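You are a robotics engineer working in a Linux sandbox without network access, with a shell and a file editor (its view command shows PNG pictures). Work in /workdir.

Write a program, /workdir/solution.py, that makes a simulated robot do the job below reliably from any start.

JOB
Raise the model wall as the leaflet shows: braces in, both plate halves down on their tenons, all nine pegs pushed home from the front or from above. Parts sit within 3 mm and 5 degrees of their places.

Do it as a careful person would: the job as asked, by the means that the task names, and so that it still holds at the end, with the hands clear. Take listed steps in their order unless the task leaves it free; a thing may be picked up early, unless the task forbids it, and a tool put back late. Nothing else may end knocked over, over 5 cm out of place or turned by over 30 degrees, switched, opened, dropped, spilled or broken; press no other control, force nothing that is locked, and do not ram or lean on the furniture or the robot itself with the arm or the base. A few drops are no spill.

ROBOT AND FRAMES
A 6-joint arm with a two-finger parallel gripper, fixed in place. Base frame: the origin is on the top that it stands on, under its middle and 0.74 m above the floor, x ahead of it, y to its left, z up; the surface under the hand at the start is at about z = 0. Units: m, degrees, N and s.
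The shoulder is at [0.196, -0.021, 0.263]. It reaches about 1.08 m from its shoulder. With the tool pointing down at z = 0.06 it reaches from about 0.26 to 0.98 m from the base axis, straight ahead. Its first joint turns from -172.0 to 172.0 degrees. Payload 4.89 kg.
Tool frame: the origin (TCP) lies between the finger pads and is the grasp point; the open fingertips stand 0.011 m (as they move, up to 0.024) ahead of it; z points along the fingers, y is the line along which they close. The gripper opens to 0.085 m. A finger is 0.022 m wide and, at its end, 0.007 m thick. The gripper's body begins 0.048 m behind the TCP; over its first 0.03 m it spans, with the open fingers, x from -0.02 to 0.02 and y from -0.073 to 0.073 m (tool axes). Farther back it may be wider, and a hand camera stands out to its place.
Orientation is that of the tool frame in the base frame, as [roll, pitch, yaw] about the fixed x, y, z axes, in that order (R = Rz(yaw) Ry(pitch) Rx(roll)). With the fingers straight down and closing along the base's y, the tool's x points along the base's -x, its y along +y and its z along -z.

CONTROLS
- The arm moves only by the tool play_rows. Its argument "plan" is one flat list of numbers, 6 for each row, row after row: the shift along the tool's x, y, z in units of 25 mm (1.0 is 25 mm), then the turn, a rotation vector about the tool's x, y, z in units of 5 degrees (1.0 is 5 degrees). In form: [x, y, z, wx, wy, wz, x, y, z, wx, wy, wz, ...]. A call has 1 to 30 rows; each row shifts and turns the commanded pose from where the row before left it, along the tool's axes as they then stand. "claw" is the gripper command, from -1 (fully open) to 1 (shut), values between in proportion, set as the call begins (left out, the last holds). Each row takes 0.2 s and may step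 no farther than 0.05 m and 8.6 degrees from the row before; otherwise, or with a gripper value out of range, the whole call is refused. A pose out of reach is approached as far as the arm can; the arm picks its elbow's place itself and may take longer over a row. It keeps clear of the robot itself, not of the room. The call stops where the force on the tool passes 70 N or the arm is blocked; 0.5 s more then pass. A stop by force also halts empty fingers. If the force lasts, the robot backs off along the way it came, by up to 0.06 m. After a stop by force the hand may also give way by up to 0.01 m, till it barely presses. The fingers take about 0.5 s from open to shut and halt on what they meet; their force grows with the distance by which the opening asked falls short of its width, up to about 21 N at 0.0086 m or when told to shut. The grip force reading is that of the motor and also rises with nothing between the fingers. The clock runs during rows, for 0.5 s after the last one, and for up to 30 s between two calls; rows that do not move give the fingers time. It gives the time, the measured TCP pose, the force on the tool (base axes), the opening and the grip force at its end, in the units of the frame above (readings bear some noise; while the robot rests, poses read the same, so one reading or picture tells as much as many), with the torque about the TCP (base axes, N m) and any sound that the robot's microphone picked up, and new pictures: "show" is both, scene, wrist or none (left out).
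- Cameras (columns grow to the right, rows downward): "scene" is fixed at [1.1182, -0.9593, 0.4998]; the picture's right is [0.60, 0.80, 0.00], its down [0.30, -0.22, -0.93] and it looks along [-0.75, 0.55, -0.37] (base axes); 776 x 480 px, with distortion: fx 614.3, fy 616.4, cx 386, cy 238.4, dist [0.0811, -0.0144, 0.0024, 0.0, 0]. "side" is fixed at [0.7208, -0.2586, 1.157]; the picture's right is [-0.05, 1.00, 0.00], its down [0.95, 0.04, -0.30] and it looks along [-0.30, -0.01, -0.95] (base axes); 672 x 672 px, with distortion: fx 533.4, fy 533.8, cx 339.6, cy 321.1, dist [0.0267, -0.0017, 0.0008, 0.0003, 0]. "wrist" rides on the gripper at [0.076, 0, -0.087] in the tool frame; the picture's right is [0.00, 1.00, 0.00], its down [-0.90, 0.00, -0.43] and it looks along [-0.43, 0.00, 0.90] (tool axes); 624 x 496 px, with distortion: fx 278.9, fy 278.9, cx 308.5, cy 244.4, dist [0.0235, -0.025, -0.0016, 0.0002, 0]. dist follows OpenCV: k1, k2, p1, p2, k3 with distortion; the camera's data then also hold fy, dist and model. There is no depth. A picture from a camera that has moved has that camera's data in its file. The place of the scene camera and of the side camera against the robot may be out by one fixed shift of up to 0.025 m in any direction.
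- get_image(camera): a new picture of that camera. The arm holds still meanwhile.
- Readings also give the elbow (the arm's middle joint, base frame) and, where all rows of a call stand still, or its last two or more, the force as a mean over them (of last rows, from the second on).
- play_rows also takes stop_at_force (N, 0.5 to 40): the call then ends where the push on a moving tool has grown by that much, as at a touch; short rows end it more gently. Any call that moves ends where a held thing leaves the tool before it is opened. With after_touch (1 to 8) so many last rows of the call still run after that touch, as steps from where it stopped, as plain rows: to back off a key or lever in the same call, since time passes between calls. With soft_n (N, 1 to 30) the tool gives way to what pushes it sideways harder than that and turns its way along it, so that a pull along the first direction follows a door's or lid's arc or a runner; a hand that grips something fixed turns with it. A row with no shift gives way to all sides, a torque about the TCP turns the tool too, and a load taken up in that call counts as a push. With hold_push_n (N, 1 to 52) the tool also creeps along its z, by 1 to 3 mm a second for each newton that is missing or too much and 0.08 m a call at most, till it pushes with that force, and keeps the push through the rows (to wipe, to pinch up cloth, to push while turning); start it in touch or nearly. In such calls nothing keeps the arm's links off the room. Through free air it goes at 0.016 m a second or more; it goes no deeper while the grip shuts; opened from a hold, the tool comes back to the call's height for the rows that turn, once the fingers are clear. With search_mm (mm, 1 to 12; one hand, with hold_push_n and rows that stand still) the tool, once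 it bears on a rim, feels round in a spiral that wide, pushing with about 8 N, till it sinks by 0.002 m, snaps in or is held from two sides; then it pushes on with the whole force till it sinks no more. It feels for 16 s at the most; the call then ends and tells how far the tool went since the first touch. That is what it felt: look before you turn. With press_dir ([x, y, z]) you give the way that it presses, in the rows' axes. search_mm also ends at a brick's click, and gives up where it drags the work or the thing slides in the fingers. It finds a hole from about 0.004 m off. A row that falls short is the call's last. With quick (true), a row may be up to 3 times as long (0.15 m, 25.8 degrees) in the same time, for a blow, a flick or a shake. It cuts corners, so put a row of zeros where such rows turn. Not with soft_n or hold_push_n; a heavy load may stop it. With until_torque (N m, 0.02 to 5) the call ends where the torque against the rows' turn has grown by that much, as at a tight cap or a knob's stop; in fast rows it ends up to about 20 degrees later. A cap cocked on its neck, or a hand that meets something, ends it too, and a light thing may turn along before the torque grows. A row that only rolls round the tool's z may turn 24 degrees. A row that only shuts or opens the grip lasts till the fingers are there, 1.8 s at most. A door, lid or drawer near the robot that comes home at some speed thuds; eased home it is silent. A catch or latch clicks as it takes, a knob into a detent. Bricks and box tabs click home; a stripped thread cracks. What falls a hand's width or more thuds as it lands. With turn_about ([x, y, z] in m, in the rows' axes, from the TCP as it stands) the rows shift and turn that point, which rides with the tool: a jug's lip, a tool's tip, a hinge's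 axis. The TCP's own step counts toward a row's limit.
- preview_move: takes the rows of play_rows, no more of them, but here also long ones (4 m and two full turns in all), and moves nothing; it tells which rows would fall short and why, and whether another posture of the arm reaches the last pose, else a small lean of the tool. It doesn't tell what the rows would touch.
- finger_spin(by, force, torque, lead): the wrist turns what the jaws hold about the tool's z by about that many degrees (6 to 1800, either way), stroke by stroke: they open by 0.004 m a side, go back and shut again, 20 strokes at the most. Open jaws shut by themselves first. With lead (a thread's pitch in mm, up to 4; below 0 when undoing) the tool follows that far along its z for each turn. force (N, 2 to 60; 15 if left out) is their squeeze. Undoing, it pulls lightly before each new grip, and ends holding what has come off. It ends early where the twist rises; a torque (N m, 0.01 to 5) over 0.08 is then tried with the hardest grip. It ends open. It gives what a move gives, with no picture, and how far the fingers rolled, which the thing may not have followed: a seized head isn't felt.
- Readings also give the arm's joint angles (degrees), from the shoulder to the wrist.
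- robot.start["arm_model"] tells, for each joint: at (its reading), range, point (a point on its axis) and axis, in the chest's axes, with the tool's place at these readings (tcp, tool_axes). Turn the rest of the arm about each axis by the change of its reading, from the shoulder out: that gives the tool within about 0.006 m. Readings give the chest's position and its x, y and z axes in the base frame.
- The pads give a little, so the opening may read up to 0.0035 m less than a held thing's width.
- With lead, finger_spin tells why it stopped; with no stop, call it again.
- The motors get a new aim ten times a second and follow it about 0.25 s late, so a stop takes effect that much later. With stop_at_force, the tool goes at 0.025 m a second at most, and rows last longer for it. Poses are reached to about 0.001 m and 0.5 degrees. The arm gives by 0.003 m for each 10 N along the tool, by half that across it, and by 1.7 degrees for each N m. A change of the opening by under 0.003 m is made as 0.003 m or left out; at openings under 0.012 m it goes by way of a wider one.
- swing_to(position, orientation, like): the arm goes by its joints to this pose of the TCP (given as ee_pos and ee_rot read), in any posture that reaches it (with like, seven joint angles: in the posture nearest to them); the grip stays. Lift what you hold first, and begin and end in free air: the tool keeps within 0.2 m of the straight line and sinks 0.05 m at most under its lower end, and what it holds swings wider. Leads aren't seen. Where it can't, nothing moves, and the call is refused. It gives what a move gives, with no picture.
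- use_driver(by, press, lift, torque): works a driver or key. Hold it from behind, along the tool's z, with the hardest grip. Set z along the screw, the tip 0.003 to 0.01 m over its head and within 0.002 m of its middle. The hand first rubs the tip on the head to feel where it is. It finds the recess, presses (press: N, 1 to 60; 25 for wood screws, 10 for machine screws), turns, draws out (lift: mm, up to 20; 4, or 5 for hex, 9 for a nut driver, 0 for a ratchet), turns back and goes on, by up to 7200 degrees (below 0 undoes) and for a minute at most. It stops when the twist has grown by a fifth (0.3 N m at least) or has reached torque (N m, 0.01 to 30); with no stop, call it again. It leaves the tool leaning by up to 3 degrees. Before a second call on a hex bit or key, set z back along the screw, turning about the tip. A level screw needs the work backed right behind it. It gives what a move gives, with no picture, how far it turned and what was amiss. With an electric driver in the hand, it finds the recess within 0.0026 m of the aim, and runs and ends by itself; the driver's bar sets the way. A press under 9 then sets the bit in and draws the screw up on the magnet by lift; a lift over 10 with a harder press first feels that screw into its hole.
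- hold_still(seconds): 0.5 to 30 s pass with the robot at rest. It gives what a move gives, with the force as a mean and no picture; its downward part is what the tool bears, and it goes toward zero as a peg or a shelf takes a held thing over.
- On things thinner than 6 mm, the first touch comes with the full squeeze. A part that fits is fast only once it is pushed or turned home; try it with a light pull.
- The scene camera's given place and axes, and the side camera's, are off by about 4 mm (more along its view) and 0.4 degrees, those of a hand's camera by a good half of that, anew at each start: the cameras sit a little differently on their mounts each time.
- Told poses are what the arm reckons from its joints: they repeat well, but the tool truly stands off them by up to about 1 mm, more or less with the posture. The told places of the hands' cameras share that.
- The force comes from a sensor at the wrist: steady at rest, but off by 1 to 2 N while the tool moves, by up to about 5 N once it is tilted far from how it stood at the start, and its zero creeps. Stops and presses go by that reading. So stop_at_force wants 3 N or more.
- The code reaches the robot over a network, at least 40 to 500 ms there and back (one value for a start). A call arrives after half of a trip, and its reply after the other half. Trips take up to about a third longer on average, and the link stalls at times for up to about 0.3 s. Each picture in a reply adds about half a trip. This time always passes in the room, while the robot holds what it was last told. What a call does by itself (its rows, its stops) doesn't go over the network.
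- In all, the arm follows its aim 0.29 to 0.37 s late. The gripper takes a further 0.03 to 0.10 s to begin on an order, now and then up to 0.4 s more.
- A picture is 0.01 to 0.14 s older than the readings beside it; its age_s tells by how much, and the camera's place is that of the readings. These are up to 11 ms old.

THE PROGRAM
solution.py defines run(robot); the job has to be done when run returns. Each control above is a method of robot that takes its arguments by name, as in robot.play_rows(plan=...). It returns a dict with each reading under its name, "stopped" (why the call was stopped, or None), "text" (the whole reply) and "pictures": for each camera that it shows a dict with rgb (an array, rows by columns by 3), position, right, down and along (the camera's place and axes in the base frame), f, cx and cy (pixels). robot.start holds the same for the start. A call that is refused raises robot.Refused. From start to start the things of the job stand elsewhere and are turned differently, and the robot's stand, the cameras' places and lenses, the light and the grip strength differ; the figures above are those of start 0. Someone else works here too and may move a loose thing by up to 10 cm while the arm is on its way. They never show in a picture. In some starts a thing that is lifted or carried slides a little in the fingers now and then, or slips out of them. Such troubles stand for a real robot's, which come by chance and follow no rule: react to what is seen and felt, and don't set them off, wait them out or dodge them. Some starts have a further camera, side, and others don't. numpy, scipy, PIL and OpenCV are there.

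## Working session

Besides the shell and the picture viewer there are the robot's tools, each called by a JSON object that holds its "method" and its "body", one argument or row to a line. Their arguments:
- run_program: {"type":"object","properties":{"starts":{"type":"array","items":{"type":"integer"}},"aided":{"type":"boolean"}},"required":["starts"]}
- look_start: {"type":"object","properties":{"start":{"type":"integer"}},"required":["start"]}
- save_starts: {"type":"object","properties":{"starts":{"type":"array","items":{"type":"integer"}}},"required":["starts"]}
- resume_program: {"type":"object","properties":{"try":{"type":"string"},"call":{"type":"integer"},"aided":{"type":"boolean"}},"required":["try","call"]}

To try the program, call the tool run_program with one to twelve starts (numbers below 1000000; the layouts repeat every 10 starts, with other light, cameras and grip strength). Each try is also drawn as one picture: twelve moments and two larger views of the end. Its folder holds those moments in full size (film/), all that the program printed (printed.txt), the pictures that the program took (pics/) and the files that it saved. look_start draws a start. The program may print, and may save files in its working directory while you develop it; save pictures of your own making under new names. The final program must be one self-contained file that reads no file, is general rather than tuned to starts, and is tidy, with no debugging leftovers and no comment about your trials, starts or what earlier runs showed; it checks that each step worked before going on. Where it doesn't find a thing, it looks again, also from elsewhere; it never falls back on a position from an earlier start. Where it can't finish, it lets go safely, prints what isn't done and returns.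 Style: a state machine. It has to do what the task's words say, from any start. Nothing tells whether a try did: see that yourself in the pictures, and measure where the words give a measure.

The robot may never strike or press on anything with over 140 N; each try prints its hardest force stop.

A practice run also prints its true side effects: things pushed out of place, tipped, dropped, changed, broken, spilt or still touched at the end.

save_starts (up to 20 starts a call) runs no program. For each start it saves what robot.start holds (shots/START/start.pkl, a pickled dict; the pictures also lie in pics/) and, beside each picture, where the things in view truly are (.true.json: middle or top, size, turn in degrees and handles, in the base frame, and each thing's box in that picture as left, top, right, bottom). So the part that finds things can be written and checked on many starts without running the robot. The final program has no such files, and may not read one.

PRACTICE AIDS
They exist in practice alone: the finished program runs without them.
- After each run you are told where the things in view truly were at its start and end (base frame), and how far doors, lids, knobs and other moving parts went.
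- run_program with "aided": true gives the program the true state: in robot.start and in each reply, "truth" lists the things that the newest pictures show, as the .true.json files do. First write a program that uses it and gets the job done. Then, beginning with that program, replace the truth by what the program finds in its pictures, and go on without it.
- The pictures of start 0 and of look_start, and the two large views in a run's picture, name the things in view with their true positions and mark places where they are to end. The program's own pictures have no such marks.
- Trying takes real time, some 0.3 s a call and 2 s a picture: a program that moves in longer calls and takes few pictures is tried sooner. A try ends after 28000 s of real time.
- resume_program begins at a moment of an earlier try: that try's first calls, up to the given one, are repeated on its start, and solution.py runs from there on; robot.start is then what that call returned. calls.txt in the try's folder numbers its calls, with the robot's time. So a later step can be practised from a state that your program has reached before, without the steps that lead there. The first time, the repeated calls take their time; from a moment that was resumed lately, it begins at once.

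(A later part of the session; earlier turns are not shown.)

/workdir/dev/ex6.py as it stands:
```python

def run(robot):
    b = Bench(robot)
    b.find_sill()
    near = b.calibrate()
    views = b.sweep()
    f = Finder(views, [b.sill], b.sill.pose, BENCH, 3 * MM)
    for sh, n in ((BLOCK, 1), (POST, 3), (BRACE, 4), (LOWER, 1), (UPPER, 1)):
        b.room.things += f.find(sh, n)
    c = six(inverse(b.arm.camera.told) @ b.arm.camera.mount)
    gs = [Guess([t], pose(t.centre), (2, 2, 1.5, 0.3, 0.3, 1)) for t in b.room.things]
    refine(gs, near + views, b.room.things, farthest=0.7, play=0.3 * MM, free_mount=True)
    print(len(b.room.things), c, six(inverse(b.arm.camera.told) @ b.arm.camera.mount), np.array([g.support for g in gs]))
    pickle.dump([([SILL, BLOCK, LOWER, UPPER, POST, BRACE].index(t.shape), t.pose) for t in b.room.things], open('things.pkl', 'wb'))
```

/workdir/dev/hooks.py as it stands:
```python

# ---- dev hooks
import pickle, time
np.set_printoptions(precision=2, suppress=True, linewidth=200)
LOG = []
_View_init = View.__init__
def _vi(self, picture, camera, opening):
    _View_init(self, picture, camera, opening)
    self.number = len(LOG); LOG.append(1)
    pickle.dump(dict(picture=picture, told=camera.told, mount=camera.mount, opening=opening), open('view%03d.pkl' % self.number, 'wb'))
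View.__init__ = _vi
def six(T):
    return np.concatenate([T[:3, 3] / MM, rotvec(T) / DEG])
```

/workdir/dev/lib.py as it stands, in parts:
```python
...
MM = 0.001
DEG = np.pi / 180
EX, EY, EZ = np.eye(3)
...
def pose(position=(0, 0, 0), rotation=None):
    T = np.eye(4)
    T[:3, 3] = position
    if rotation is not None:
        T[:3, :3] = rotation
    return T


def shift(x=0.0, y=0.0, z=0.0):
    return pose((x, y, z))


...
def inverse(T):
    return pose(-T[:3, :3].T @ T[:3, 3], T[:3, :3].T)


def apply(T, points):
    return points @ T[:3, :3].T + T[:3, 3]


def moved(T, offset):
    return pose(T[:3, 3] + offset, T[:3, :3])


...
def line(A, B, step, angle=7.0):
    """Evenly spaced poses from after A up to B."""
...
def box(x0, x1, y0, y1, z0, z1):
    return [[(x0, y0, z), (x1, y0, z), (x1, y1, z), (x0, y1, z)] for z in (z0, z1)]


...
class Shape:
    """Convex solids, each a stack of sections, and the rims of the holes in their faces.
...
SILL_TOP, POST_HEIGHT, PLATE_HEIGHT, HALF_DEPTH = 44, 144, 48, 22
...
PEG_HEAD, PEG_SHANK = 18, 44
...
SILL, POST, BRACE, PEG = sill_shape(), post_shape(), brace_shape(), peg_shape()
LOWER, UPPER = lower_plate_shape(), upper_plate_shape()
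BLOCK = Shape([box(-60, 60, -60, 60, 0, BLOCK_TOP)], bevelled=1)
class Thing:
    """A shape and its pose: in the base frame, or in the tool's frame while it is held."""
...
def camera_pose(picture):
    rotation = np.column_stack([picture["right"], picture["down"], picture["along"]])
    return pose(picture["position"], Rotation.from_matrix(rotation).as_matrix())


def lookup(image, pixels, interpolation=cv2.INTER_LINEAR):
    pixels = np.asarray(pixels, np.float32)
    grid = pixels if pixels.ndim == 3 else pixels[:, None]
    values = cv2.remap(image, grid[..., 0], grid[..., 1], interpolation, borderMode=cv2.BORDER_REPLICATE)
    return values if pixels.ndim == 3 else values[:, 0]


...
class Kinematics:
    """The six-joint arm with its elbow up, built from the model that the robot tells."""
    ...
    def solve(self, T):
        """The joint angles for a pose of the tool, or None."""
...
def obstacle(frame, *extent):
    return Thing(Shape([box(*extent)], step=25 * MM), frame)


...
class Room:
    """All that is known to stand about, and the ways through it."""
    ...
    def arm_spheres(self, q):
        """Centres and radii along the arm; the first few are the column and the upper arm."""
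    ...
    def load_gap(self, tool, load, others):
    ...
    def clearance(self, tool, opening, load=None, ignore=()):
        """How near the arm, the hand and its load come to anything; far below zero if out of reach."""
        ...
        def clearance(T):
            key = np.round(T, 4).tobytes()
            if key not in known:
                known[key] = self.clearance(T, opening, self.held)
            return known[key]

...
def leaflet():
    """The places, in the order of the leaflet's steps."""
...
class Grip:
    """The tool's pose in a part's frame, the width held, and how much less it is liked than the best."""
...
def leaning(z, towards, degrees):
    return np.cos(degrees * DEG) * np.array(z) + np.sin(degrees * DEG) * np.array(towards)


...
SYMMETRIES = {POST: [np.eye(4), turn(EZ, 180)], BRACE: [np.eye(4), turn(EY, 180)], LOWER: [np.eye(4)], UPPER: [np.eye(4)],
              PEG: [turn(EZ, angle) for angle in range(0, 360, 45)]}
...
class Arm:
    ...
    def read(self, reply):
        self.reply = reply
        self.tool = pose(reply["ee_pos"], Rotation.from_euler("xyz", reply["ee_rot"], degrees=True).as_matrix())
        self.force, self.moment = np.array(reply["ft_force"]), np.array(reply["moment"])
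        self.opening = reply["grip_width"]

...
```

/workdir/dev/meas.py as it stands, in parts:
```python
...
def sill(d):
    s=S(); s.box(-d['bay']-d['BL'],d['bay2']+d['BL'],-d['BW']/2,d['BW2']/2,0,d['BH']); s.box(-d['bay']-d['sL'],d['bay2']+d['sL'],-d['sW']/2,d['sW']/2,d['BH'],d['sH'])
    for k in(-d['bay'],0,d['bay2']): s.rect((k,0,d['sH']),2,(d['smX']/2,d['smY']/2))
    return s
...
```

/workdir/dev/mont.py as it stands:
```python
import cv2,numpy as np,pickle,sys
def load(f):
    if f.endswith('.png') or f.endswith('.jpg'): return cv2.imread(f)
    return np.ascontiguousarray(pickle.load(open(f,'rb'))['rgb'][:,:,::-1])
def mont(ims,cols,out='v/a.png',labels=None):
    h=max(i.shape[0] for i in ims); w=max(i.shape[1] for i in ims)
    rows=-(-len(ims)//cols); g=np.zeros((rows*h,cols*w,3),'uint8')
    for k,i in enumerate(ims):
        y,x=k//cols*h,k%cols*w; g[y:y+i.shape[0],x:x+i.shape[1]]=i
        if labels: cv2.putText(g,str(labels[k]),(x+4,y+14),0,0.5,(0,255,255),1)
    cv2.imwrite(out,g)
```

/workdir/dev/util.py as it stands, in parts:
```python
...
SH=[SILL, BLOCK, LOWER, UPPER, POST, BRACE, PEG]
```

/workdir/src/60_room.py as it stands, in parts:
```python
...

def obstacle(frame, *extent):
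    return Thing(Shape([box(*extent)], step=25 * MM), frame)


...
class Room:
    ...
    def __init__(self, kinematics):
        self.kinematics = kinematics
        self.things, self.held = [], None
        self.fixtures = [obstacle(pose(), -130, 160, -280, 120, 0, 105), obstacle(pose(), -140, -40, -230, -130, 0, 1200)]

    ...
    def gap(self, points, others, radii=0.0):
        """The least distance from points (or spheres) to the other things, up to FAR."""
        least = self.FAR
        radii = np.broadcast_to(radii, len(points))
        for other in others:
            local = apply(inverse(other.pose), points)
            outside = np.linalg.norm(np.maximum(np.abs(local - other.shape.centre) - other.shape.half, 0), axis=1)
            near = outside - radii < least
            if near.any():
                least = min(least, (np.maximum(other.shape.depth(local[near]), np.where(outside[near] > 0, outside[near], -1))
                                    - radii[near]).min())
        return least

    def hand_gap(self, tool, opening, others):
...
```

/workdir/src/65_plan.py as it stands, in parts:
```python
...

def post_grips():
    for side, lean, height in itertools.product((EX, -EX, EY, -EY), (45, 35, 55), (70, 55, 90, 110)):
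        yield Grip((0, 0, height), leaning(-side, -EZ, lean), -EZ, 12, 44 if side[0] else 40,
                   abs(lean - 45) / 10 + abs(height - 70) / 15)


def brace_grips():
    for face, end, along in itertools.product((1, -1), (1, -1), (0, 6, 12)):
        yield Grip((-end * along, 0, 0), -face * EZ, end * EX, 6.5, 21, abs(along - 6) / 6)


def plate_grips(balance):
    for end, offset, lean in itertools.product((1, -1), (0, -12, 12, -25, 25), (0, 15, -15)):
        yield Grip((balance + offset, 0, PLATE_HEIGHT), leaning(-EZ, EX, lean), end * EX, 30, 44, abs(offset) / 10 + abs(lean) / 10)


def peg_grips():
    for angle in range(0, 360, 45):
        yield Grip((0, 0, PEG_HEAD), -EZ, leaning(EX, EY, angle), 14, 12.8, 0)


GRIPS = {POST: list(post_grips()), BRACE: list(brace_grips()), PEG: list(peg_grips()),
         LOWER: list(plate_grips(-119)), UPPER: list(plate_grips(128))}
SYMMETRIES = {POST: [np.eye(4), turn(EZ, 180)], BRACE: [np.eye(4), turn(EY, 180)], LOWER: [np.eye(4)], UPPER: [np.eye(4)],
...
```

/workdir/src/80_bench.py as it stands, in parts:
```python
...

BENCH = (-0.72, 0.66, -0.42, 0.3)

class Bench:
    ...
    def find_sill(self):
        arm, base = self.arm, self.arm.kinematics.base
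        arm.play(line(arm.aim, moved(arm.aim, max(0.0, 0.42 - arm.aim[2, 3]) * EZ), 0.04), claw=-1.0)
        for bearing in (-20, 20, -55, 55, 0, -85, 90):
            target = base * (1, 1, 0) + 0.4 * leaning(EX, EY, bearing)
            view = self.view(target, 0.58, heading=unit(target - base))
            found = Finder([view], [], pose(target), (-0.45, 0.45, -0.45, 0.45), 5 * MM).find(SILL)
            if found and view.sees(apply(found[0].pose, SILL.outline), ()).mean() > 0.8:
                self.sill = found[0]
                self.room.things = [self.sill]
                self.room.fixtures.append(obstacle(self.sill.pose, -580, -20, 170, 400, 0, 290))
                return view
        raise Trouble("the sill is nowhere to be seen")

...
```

View /workdir/v/a.png

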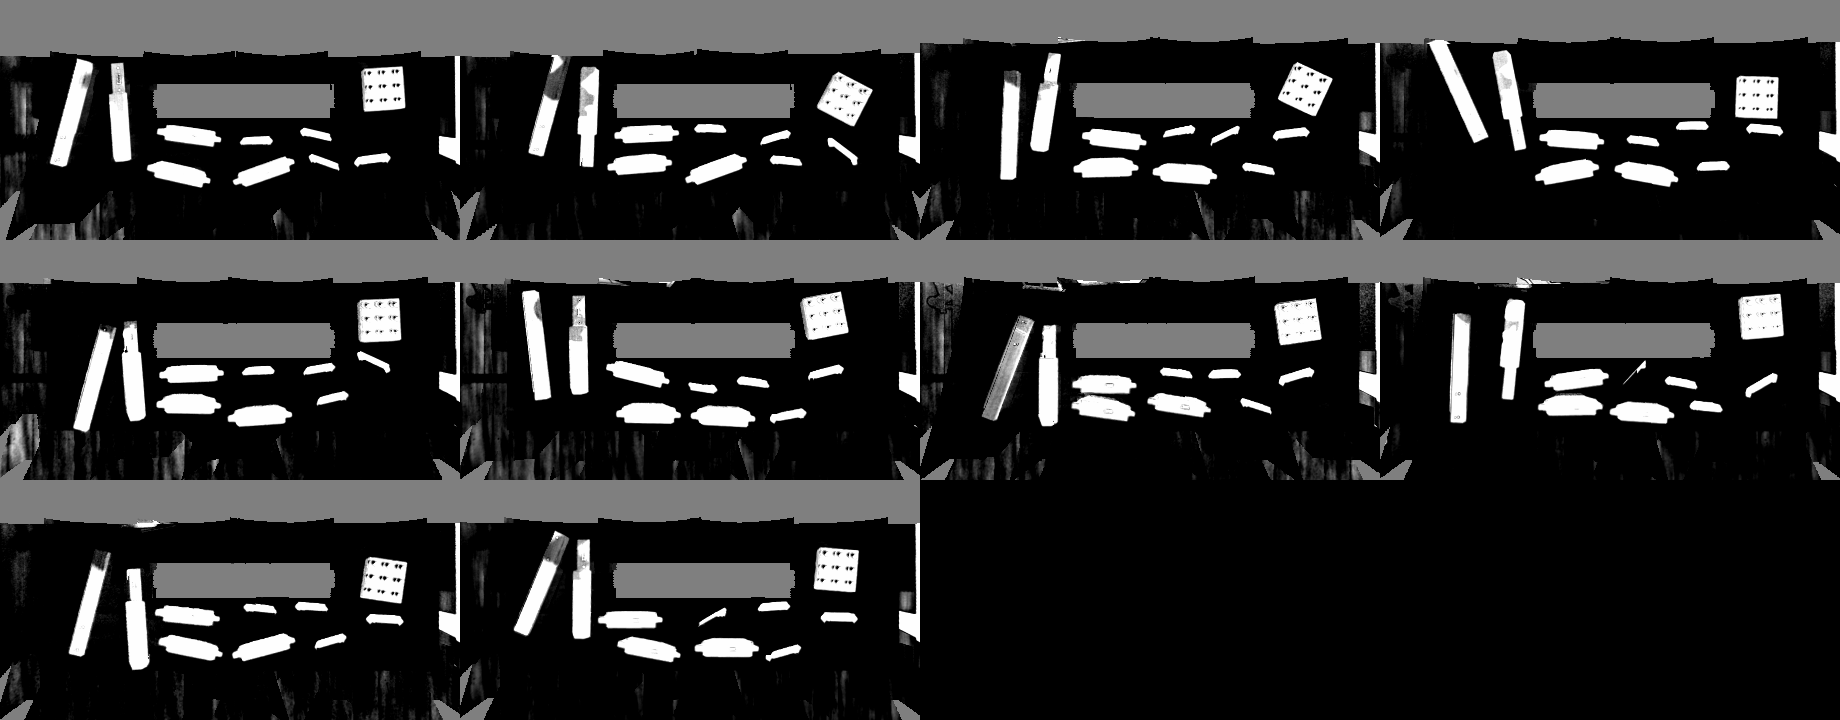

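```bash
cd /workdir && cat > dev/t3.py <<'EOF'
from util import *
s=pickle.load(open('shots/0/start.pkl','rb')); K=Kinematics(s)
L=pickle.load(open('dev/layouts.pkl','rb'))
for lay in (0,1,4,5):
    room=Room(K); room.things=[Thing(SH[k],T) for k,T in L[lay]]; W=room.things[0].pose
    room.fixtures.append(obstacle(W,-580,-20,170,400,0,290))
    print('layout',lay)
    for p in leaflet()[:3]:
        for S in SYMMETRIES[POST]:
            out=[]
            for lean in (25,35,45,55):
                g=Grip((0,0,70),leaning(-EX,-EZ,lean),-EZ,12,44,0); T=W@p.seat@S@g.pose; q=K.solve(T)
                out.append((None if q is None else np.round(q/DEG).astype(int).tolist()[1:],round(room.clearance(T,.05)*1e3)))
            print(' ',p.name[:4],*out)
EOF
export OMP_NUM_THREADS=1 OPENBLAS_NUM_THREADS=1; python3 dev/t3.py | tr -d ,
```

```text
layout 0
  left ([54 139 258 104 7] -13) ([44 142 240 102 9] -5) ([35 142 221 100 10] -17) ([27 139 200 97 10] -30)
  left ([54 67 56 85 -177] -1000) ([47 75 68 85 -176] -1000) ([41 83 80 85 -175] -1000) ([35 92 92 86 -174] -1000)
  midd ([72 156 286 128 21] -1000) ([61 162 272 120 24] -25) ([44 165 249 112 24] -1000) ([23 165 219 105 23] -1000)
  midd ([33 109 77 82 -176] -1000) ([26 114 86 83 -175] -1000) ([20 120 96 83 -173] 36) ([14 126 105 84 -171] 40)
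  righ ([20 156 144 150 125] 14) ([14 160 158 143 110] 33) ([7 163 165 135 97] 40) ([-2 165 165 125 85] -1000)
  righ ([15 143 94 76 -173] 1) ([6 147 99 76 -170] 40) ([-4 150 103 77 -166] 40) ([-13 154 108 78 -162] 40)
layout 1
  left ([53 135 250 112 11] -17) ([44 137 233 109 14] -24) ([35 137 215 105 16] -32) ([28 135 196 101 16] -35)
  left ([56 63 54 81 -176] -1000) ([49 71 66 82 -174] -1000) ([43 80 78 82 -172] 36) ([37 88 91 84 -171] 40)
  midd ([60 151 264 136 29] 5) ([48 156 247 128 33] 39) ([33 158 227 119 34] 40) ([20 157 206 111 33] 40)
  midd ([35 105 76 77 -174] -11) ([29 111 85 78 -171] 14) ([22 116 95 79 -169] 35) ([17 122 105 81 -166] 40)
  righ ([23 150 145 151 121] 9) ([17 153 157 144 107] 34) ([11 156 162 135 96] 40) ([3 157 163 125 86] 40)
  righ ([18 138 93 68 -169] -11) ([10 141 99 69 -165] 25) ([2 145 106 70 -159] 40) ([-5 149 112 73 -153] 40)
layout 4
  left ([53 137 252 118 14] -19) ([43 140 235 113 18] -27) ([34 140 216 109 20] -34) ([26 138 197 104 20] -37)
  left ([52 72 59 79 -175] -1000) ([45 79 70 80 -173] 14) ([39 87 82 81 -171] 35) ([33 95 94 82 -169] 40)
  midd ([56 151 251 144 40] 14) ([44 156 236 135 44] 40) ([31 158 219 125 44] 40) ([18 157 200 115 42] 40)
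  midd ([32 111 79 74 -172] -12) ([26 116 88 75 -169] 13) ([20 121 97 77 -166] 34) ([14 126 107 78 -163] 40)
  righ ([22 142 127 148 131] 9) ([17 146 140 142 118] 34) ([11 149 148 134 107] 40) ([5 151 152 125 97] 40)
  righ ([17 140 96 63 -166] -12) ([9 144 102 64 -160] 15) ([1 147 109 66 -153] 40) ([-6 150 116 69 -146] 40)
layout 5
  left ([56 145 259 128 21] -13) ([45 149 242 121 25] -25) ([33 150 222 115 27] -33) ([22 149 202 108 27] -39)
  left ([42 92 69 77 -174] -12) ([36 98 79 78 -172] 14) ([30 104 90 79 -169] 35) ([24 111 101 81 -167] 40)
  midd ([43 155 208 155 79] 17) ([33 157 203 144 74] 40) ([22 159 196 133 68] 40) ([11 159 186 122 62] 33)
  midd ([25 125 86 71 -171] -12) ([18 129 94 72 -167] 12) ([11 134 102 73 -163] 33) ([5 138 111 75 -158] 40)
  righ ([25 128 103 139 148] 9) ([19 133 116 134 136] 34) ([14 137 126 129 126] 40) ([8 141 134 122 117] 40)
  righ ([13 149 104 53 -159] -9) ([4 152 110 55 -150] 5) ([-4 154 117 58 -140] 23) ([-9 155 125 62 -130] 40)
```

```bash
cd /workdir && cat > dev/t7.py <<'EOF'
from util import *
L=pickle.load(open('dev/layouts.pkl','rb')); ims=[]
for lay in range(10):
    s=pickle.load(open(f'shots/{lay+10}/start.pkl','rb')); p=s['pictures']['side']; W=L[lay][0][1]
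    xs=np.arange(-.75,.75,.0025); ys=np.arange(.45,-.4,-.0025)
    g=np.stack(np.meshgrid(xs,ys,[0.]),-1)[:,:,0]; P=apply(inverse(camera_pose(p))@W,g)
    u,_=cv2.projectPoints(P.reshape(-1,1,3),np.zeros(3),np.zeros(3),np.array([[p['f'],0,p['cx']],[0,p['fy'],p['cy']],[0,0,1]]),np.array(p['dist'],float))
    im=np.ascontiguousarray(lookup(p['rgb'],u.reshape(g.shape[:2]+(2,)))[:,:,::-1])
    for y in (.1,.2,-.3): cv2.line(im,(0,int((.45-y)/.0025)),(600,int((.45-y)/.0025)),(0,255,0))
    for x in (-.6,-.1,0,.6): cv2.line(im,(int((x+.75)/.0025),0),(int((x+.75)/.0025),400),(0,255,0))
    ims.append(im)
mont(ims[1:],3,labels=range(1,10))
EOF
export OMP_NUM_THREADS=1 OPENBLAS_NUM_THREADS=1; python3 dev/t7.py
```

```text
(no output)
```

View /workdir/v/a.png

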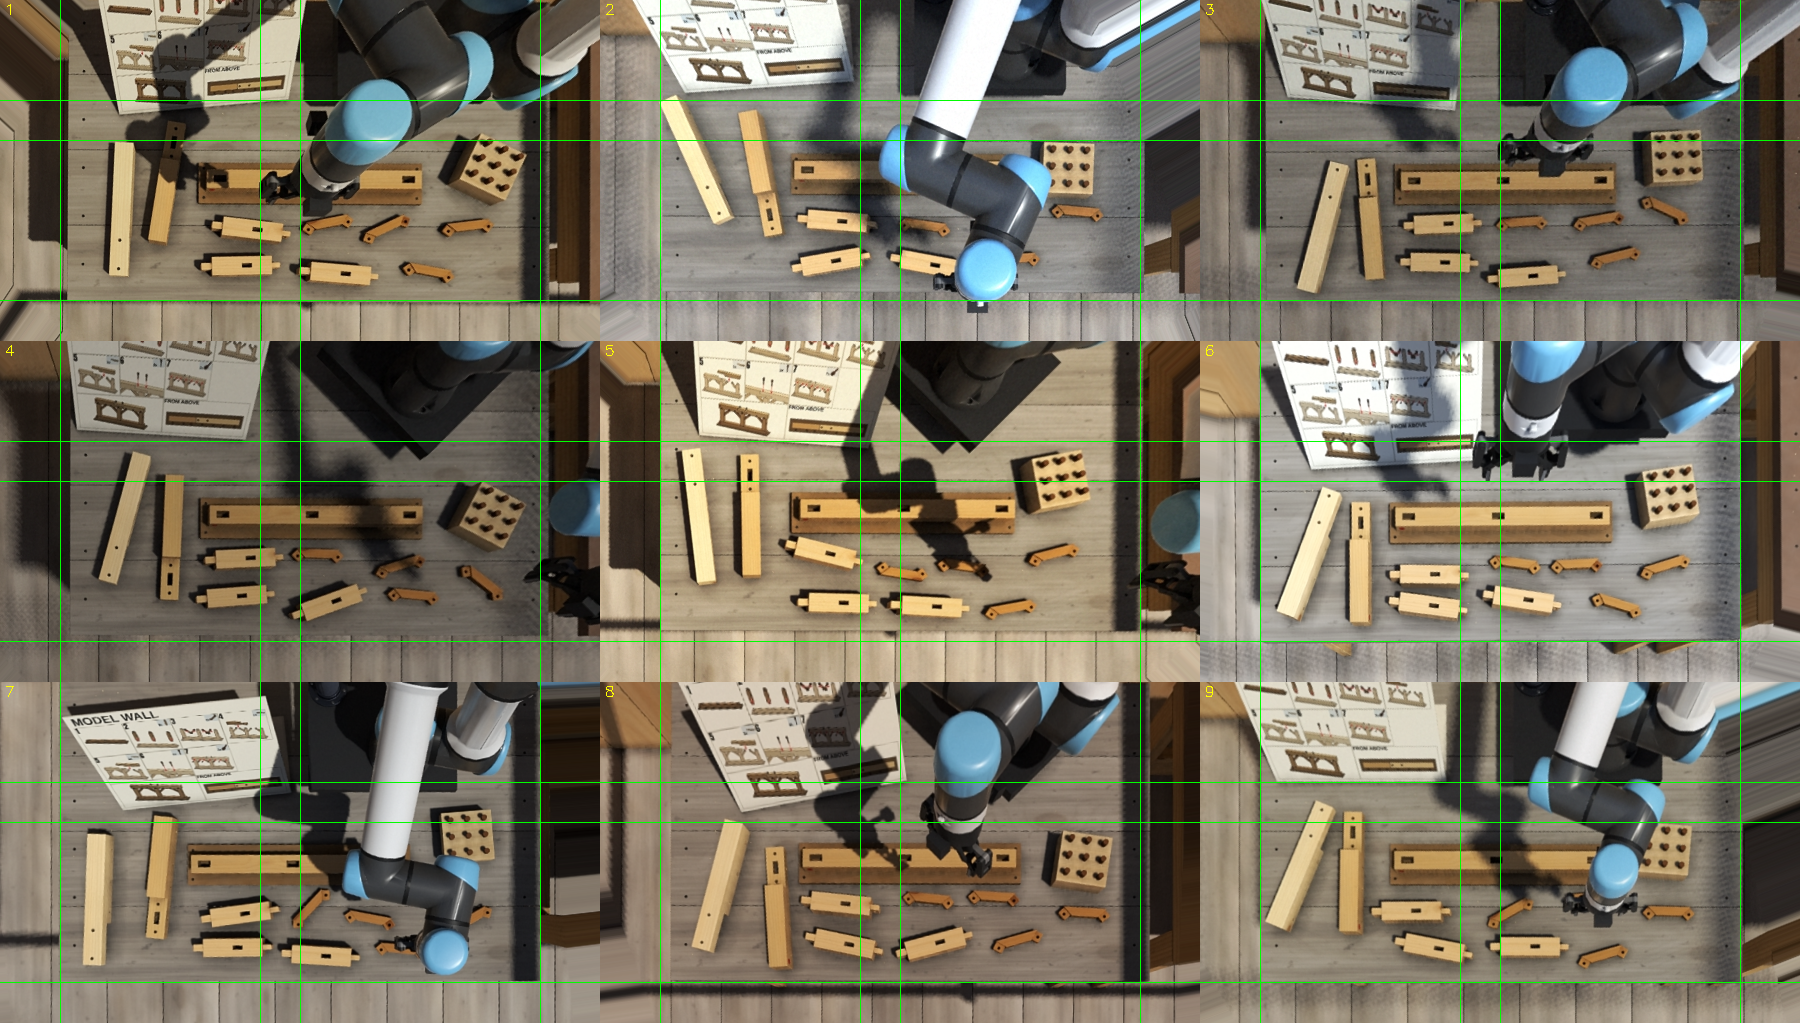

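```bash
cd /workdir && python3 - <<'EOF'
p='/workdir/src/60_room.py'; s=open(p).read()
s=s.replace('''def obstacle(frame, *extent):
    return Thing(Shape([box(*extent)], step=25 * MM), frame)
''','''STAND = Shape([box(-130, 160, -280, 120, 0, 105), box(-140, -40, -230, -130, 105, 1200)], step=8 * MM)
# All the room behind the wall's left half that the leaning leaflet may take up (the wall's frame).
LEAFLET = Shape([[box(-580, 10, 125, 450, 0, 0)[0], box(-580, 10, 270, 450, 0, 290)[1]]], step=8 * MM)
''').replace("self.fixtures = [obstacle(pose(), -130, 160, -280, 120, 0, 105), obstacle(pose(), -140, -40, -230, -130, 0, 1200)]","self.fixtures = [Thing(STAND, pose())]")
s=s.replace('''        for other in others:
            least = min(least, self.gap(apply(other.pose, other.shape.outline), [Thing(load.shape, T)]))
''','''        if others:
            least = min(least, self.gap(np.vstack([apply(o.pose, o.shape.outline) for o in others]), [Thing(load.shape, T)]))
''')
open(p,'w').write(s)
p='/workdir/src/80_bench.py'; s=open(p).read()
s=s.replace("obstacle(self.sill.pose, -580, -20, 170, 400, 0, 290)","Thing(LEAFLET, self.sill.pose)").replace("BENCH = (-0.72, 0.66, -0.42, 0.3)","BENCH = (-0.66, 0.64, -0.36, 0.3)")
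open(p,'w').write(s)
p='/workdir/src/65_plan.py'; s=open(p).read()
a=s.index('def post_grips'); b=s.index('GRIPS =')
s=s[:a]+'''def post_grips():
    for side, lean, height in itertools.product((EX, -EX, EY, -EY), (45, 37, 53, 30, 60), (70, 55, 90, 110)):
        yield Grip((0, 0, height), leaning(-side, -EZ, lean), -EZ, 12, 44 if side[0] else 40,
                   abs(lean - 45) / 15 + abs(height - 70) / 15)


def brace_grips():
    for face, end, along in itertools.product((1, -1), (1, -1), (0, 6, -6, 12, -12)):
        yield Grip((along, 0, 0), -face * EZ, end * EX, 6.5, 21, abs(along) / 12)


def plate_grips(balance):
    for end, offset, lean in itertools.product((1, -1), (0, -12, 12, -25, 25), (0, 15, -15, 30, -30)):
        yield Grip((balance + offset, 0, PLATE_HEIGHT), leaning(-EZ, EX, lean), end * EX, 30, 44, abs(offset) / 8 + abs(lean) / 15)


def peg_grips():
    for angle, (lean, cost) in itertools.product(range(0, 360, 45), ((0, 0), (-12, 0.3), (-24, 1), (-33, 2), (12, 2), (24, 4))):
        side = leaning(EX, EY, angle)
        yield Grip((0, 0, PEG_HEAD - 8), leaning(-EZ, side, lean), side, 6.5 - abs(lean) / 9, 12.8, cost)


'''+s[b:]
s+='''JAW_ROOM = 7 * MM


class Handling:
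    """One way to bring a part to its place."""

    def __init__(self, part, grip, symmetry, cost):
        self.part, self.grip, self.symmetry, self.cost = part, grip, symmetry, cost


def difficulty(room, tool, opening, ignore, least):
    """A cost for working at this pose: infinite if it is blocked, and high if it is cramped."""
    clearance = room.clearance(tool, opening, ignore=ignore)
    if clearance < least:
        return np.inf
    slack = room.kinematics.slack(room.kinematics.solve(tool))
    return max(0, 1 - clearance / (8 * MM)) + 3 * max(0, 1 - slack / 12) ** 2 + 0.3 * max(0, 1 - slack / 30)


def picking_cost(room, part, grip):
    tool, opening = part.pose @ grip.pose, grip.width + 2 * JAW_ROOM
    if tool[2, 2] > -0.4 or room.hand_gap(tool, opening, [part]) < 1 * MM:
        return np.inf
    cost = difficulty(room, tool, opening, [part], 1.2 * MM)
    if np.isfinite(cost):
        cost += difficulty(room, tool @ shift(z=-0.06), opening, [part], 1.2 * MM)
        cost += difficulty(room, moved(tool, 0.06 * EZ), grip.width, [part], 1.2 * MM)
    return cost


def placing_cost(room, wall, place, part, held):
    """held is the part's pose in the tool's frame, turned as its seat wants it."""
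    tool = wall @ place.seat @ inverse(held)
    opening = max(room.width(place.shape, held), 0) + JAW_ROOM
    cost = 0
    for T in (tool, moved(tool, -(place.travel + 0.02) * wall[:3, :3] @ place.way), tool @ shift(z=-0.05)):
        cost += difficulty(room, T, opening, [part], 1 * MM) if np.isfinite(cost) else 0
    return cost


def handlings(room, wall, place, parts):
    """The ways to bring one of these parts to the place, the best first."""
    found, placing = [], {}
    for part, grip in itertools.product(parts, GRIPS[place.shape]):
        picking = grip.cost + picking_cost(room, part, grip)
        for symmetry in SYMMETRIES[place.shape] if np.isfinite(picking) else ():
            held = inverse(grip.pose) @ inverse(symmetry)
            key = (np.round(held, 4) + 0.0).tobytes()
            if key not in placing:
                placing[key] = placing_cost(room, wall, place, part, held, grip.width)
            found.append(Handling(part, grip, symmetry, picking + placing[key]))
    return sorted((h for h in found if np.isfinite(h.cost)), key=lambda h: h.cost)

'''
s=s.replace("def placing_cost(room, wall, place, part, held):","def placing_cost(room, wall, place, part, held, width):").replace("    opening = max(room.width(place.shape, held), 0) + JAW_ROOM\n","").replace("difficulty(room, T, opening, [part], 1 * MM)","difficulty(room, T, width + JAW_ROOM, [part], 1 * MM)")
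open(p,'w').write(s)
EOF
./build.sh dev/hooks.py dev/ex6.py; cat > dev/t3.py <<'EOF'
from util import *
s=pickle.load(open('shots/0/start.pkl','rb')); K=Kinematics(s)
L=pickle.load(open('dev/layouts.pkl','rb'))
for lay in map(int,sys.argv[1:]):
    room=Room(K); room.things=[Thing(SH[k],T) for k,T in L[lay]]; W=room.things[0].pose; B=room.things[1].pose
    room.things+=[Thing(PEG,B@shift(i*.04,j*.04,.05)) for i in(-1,0,1) for j in (-1,0,1)]
    room.fixtures.append(Thing(LEAFLET,W))
    used=[]; out=[]; t0=time.time()
    for p in leaflet():
        hs=handlings(room,W,p,[t for t in room.things if t.shape is p.shape and t not in used])
        if not hs: out.append(p.name+' NONE'); continue
        h=hs[0]; used.append(h.part); T=W@p.seat@h.symmetry@h.grip.pose; P=h.part.pose@h.grip.pose; Tw=inverse(W)@T
        out.append(f"{p.name[:2]}{p.name[-1]} c{h.cost:.1f}/{h.grip.cost:.1f} s{K.slack(K.solve(P)):.0f}/{K.slack(K.solve(T)):.0f} z{np.round(Tw[:3,2]*10).astype(int).tolist()} x{np.round(Tw[:3,0]*10).astype(int).tolist()}".replace(', ',','))
        h.part.pose=W@p.seat
    print('layout',lay,round(time.time()-t0),' | '.join(out))
EOF
export OMP_NUM_THREADS=1 OPENBLAS_NUM_THREADS=1; python3 dev/t3.py 0 1 5 7
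```

```text
layout 0 9 let c0.7/0.0 s39/22 z[-7,0,-7] x[7,0,-7] | mit c9.4/3.2 s32/3 z[6,0,-8] x[-8,0,-6] | rit c2.3/0.0 s25/9 z[7,0,-7] x[-7,0,-7] | br1 c1.4/0.0 s23/22 z[0,10,0] x[-7,0,-7] | br2 c1.4/0.0 s24/29 z[0,10,0] x[-7,0,7] | br3 c1.9/0.0 s10/37 z[0,10,0] x[-7,0,-7] | brace 4 NONE | lof c0.0/0.0 s68/38 z[0,0,-10] x[10,0,0] | upf c0.3/0.0 s50/17 z[0,0,-10] x[10,0,0] | pe1 c1.9/0.3 s18/37 z[0,2,-10] x[0,-10,-2] | pe2 c1.9/0.3 s14/32 z[0,2,-10] x[0,-10,-2] | pe3 c2.0/0.3 s14/29 z[1,10,-1] x[-7,2,7] | pe4 c2.1/0.3 s11/32 z[1,10,-1] x[-7,2,7] | pe5 c2.2/0.3 s9/37 z[2,10,0] x[-10,2,0] | pe6 c2.2/0.3 s10/36 z[0,10,-2] x[0,2,10] | pe7 c2.8/1.0 s14/33 z[-3,9,-3] x[6,4,6] | pe8 c2.8/1.0 s14/48 z[3,9,3] x[-6,4,-6] | pe9 c3.0/1.0 s10/49 z[0,9,-4] x[0,4,9]
layout 1 13 let c0.4/0.0 s32/27 z[-7,0,-7] x[7,0,-7] | mit c3.3/1.0 s33/10 z[-9,0,-5] x[5,0,-9] | right post NONE | br1 c1.1/0.0 s36/25 z[0,10,0] x[-7,0,-7] | br2 c1.2/0.0 s22/32 z[0,10,0] x[-7,0,7] | br3 c1.3/0.0 s26/40 z[0,10,0] x[-7,0,-7] | br4 c1.0/0.0 s20/53 z[0,10,0] x[-7,0,7] | lof c0.0/0.0 s69/42 z[0,0,-10] x[10,0,0] | upf c0.2/0.0 s55/21 z[0,0,-10] x[10,0,0] | pe1 c1.4/0.0 s15/37 z[0,0,-10] x[10,0,0] | pe2 c1.5/0.0 s12/31 z[0,0,-10] x[10,0,0] | pe3 c1.7/0.0 s10/25 z[0,10,0] x[-7,0,7] | pe4 c1.6/0.0 s10/29 z[0,10,0] x[10,0,0] | pe5 c1.9/0.3 s15/39 z[1,10,1] x[-7,2,-7] | pe6 c2.0/0.3 s13/33 z[-1,10,1] x[7,2,-7] | pe7 c2.0/0.3 s12/45 z[1,10,1] x[-7,2,-7] | pe8 c2.2/0.3 s9/58 z[2,10,0] x[-10,2,0] | pe9 c2.6/0.3 s7/37 z[-1,10,1] x[7,2,-7]
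layout 5 14 let c0.9/0.0 s36/14 z[-7,0,-7] x[7,0,-7] | mit c3.0/1.0 s43/8 z[-9,0,-5] x[5,0,-9] | right post NONE | br1 c0.9/0.0 s45/35 z[0,10,0] x[-7,0,-7] | br2 c1.0/0.0 s33/45 z[0,10,0] x[-7,0,7] | br3 c1.1/0.0 s30/40 z[0,10,0] x[-7,0,-7] | br4 c0.9/0.0 s25/64 z[0,10,0] x[-7,0,7] | lof c0.0/0.0 s52/29 z[0,0,-10] x[10,0,0] | upf c0.2/0.0 s68/20 z[0,0,-10] x[10,0,0] | pe1 c1.2/0.0 s22/28 z[0,0,-10] x[-10,0,0] | pe2 c1.4/0.0 s18/25 z[0,0,-10] x[-10,0,0] | pe3 c1.3/0.0 s18/34 z[0,10,0] x[-7,0,7] | pe4 c1.4/0.0 s15/40 z[0,10,0] x[-7,0,7] | pe5 c1.5/0.0 s13/44 z[0,10,0] x[7,0,7] | pe6 c1.5/0.0 s13/51 z[0,10,0] x[10,0,0] | pe7 c1.7/0.0 s10/59 z[0,10,0] x[-7,0,7] | pe8 c1.9/0.3 s15/38 z[-1,10,1] x[7,2,-7] | pe9 c1.9/0.3 s14/70 z[-1,10,-1] x[7,2,7]
layout 7 10 let c0.4/0.0 s33/27 z[-7,0,-7] x[7,0,-7] | mit c3.9/1.0 s21/10 z[-9,0,-5] x[5,0,-9] | right post NONE | br1 c1.1/0.0 s28/25 z[0,10,0] x[-7,0,-7] | br2 c1.1/0.0 s28/32 z[0,10,0] x[-7,0,7] | br3 c1.1/0.0 s34/40 z[0,10,0] x[-7,0,-7] | br4 c0.9/0.0 s23/53 z[0,10,0] x[-7,0,7] | lof c0.0/0.0 s65/42 z[0,0,-10] x[10,0,0] | upf c0.2/0.0 s48/21 z[0,0,-10] x[10,0,0] | pe1 c1.7/0.0 s10/36 z[0,0,-10] x[10,0,0] | pe2 c1.9/0.3 s15/31 z[-1,1,-10] x[7,-7,-2] | pe3 c2.0/0.3 s14/26 z[0,10,-2] x[0,2,10] | pe4 c2.0/0.3 s12/30 z[0,10,-2] x[0,2,10] | pe5 c2.1/0.3 s10/33 z[0,10,-2] x[0,2,10] | pe6 c2.2/0.3 s10/39 z[0,10,-2] x[0,2,10] | pe7 c2.7/0.3 s7/37 z[-2,10,0] x[10,2,0] | pe8 c2.8/1.0 s15/62 z[3,9,-3] x[-6,4,6] | pe9 c2.9/1.0 s10/65 z[4,9,0] x[-9,4,0]
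```

```bash
cd /workdir && cat >> dev/util.py <<'EOF'
def why(room,tool,opening,ignore=(),load=None):
    K=room.kinematics; q=K.solve(tool)
    if q is None: return 'no ik'
    others=[t for t in room.things+room.fixtures if not t.held and t not in ignore]; sp,inner=room.arm_spheres(q); m=sp[5:]
    names={SILL:'sill',BLOCK:'block',LOWER:'lower',UPPER:'upper',POST:'post',BRACE:'brace',PEG:'peg',STAND:'stand',LEAFLET:'leaflet'}
    r=[(room.gap(m[:,:3],[o],m[:,3])+.005,'arm-'+names[o.shape]) for o in others]+[(room.hand_gap(tool,opening,[o]),'hand-'+names[o.shape]) for o in others]
    if load: r+=[(room.load_gap(tool,load,[o]),'load-'+names[o.shape]) for o in others]
    r.sort(); return np.round(q/DEG).astype(int).tolist(),round(room.clearance(tool,opening,load,ignore)*1e3,1),[(round(a*1e3,1),b) for a,b in r[:2]]
EOF
cat > dev/t8.py <<'EOF'
from util import *
s=pickle.load(open('shots/0/start.pkl','rb')); K=Kinematics(s)
L=pickle.load(open('dev/layouts.pkl','rb'))
room=Room(K); room.things=[Thing(SH[k],T) for k,T in L[0]]; W=room.things[0].pose; room.fixtures.append(Thing(LEAFLET,W))
P=leaflet()
for t,p in zip([t for t in room.things if t.shape is POST],P): t.pose=W@p.seat
for t in room.things:
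    if t.shape is BRACE:
        for g in GRIPS[BRACE][:10:5]:
            T=t.pose@g.pose; print(t.centre,[why(room,X,.035,[t]) for X in (T,T@shift(z=-.06))])
room=Room(K); room.things=[Thing(SH[k],T) for k,T in L[1]]; W=room.things[0].pose; room.fixtures.append(Thing(LEAFLET,W))
for t,p in zip([t for t in room.things if t.shape is POST],P[:2]): t.pose=W@p.seat
for S in SYMMETRIES[POST]:
    T=W@P[2].seat@S@GRIPS[POST][0].pose; print([why(room,X,.05) for X in (T,moved(T,.046*EZ),T@shift(z=-.05))])
for t in room.things:
    if t.shape is POST: print(t.centre,[round(picking_cost(room,t,g),1) for g in GRIPS[POST][:40:4]],why(room,t.pose@GRIPS[POST][20].pose,.058,[t]))
EOF
export OMP_NUM_THREADS=1 OPENBLAS_NUM_THREADS=1; python3 dev/t8.py | sed 's/np.float64//g'
```

```text
[0.458 0.141 0.007] [([1, 26, 138, 164, 90, 84], (1.1), [((1.1), 'hand-block'), ((1.1), 'hand-brace')]), ([1, 15, 137, 152, 90, 84], 40.0, [(40.0, 'hand-block'), (40.0, 'hand-brace')])]
[0.458 0.141 0.007] [([1, 26, 138, 164, 90, -96], (1.1), [((1.1), 'hand-block'), ((1.1), 'hand-brace')]), ([1, 15, 137, 152, 90, -96], 40.0, [(40.0, 'hand-block'), (40.0, 'hand-brace')])]
[ 0.4   -0.217  0.009] [([-53, 25, 141, 166, 90, 35], (3.4), [((3.4), 'hand-block'), ((3.4), 'hand-brace')]), ([-53, 13, 140, 153, 90, 35], 40.0, [(40.0, 'hand-block'), (40.0, 'hand-brace')])]
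[ 0.4   -0.217  0.009] [([-53, 25, 141, 166, 90, -145], (3.4), [((3.4), 'hand-block'), ((3.4), 'hand-brace')]), ([-53, 13, 140, 153, 90, -145], 40.0, [(40.0, 'hand-block'), (40.0, 'hand-brace')])]
[ 0.38  -0.03   0.007] [([-30, 22, 154, 176, 90, 73], (1.4), [((1.4), 'hand-block'), ((1.4), 'hand-brace')]), ([-30, 4, 152, 157, 90, 73], (18.4), [((18.4), 'hand-post'), (40.0, 'hand-block')])]
[ 0.38  -0.03   0.007] [([-30, 22, 154, 176, 90, -107], (1.4), [((1.4), 'hand-block'), ((1.4), 'hand-brace')]), ([-30, 4, 152, 157, 90, -107], (18.4), [((18.4), 'hand-post'), (40.0, 'hand-block')])]
[ 0.466 -0.004  0.008] [([-20, 25, 140, 166, 90, 90], (2.1), [((2.1), 'hand-block'), ((2.1), 'hand-brace')]), ([-20, 14, 139, 153, 90, 90], 40.0, [(40.0, 'hand-block'), (40.0, 'hand-brace')])]
[ 0.466 -0.004  0.008] [([-20, 25, 140, 166, 90, -90], (2.1), [((2.1), 'hand-block'), ((2.1), 'hand-brace')]), ([-20, 14, 139, 153, 90, -90], 40.0, [(40.0, 'hand-block'), (40.0, 'hand-brace')])]
[([4, 11, 156, 162, 135, 96], 40.0, [(40.0, 'hand-block'), (40.0, 'hand-brace')]), ([4, -3, 153, 147, 135, 96], 40.0, [(40.0, 'hand-block'), (40.0, 'hand-brace')]), ([11, 0, 150, 140, 134, 106], 40.0, [(40.0, 'hand-block'), (40.0, 'hand-brace')])]
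[([-62, 2, 145, 106, 70, -159], 40.0, [(40.0, 'hand-block'), (40.0, 'hand-brace')]), ([-62, -6, 142, 94, 70, -159], 40.0, [(40.0, 'hand-block'), (40.0, 'hand-brace')]), ([-65, -1, 139, 96, 72, -162], (15.5), [((15.5), 'hand-post'), (40.0, 'hand-block')])]
[ 0.321 -0.475  0.113] [inf, inf, inf, inf, inf, (6.5), (inf), inf, inf, inf] ([-79, 43, 80, 78, 82, -172], 40.0, [(40.0, 'hand-block'), (40.0, 'hand-brace')])
[ 0.321 -0.26   0.113] [(3.6), (3.4), inf, (2.1), inf, (inf), (inf), inf, inf, inf] ([-75, 22, 116, 95, 79, -169], (30.8), [((30.8), 'hand-post'), ((34.2), 'arm-post')])
[ 0.528 -0.424  0.02 ] [inf, inf, inf, inf, inf, inf, inf, inf, (0.7), inf] ([-43, 52, 115, 202, 120, -144], (-12.1), [((-12.1), 'arm-post'), ((5.7), 'hand-block')])
```

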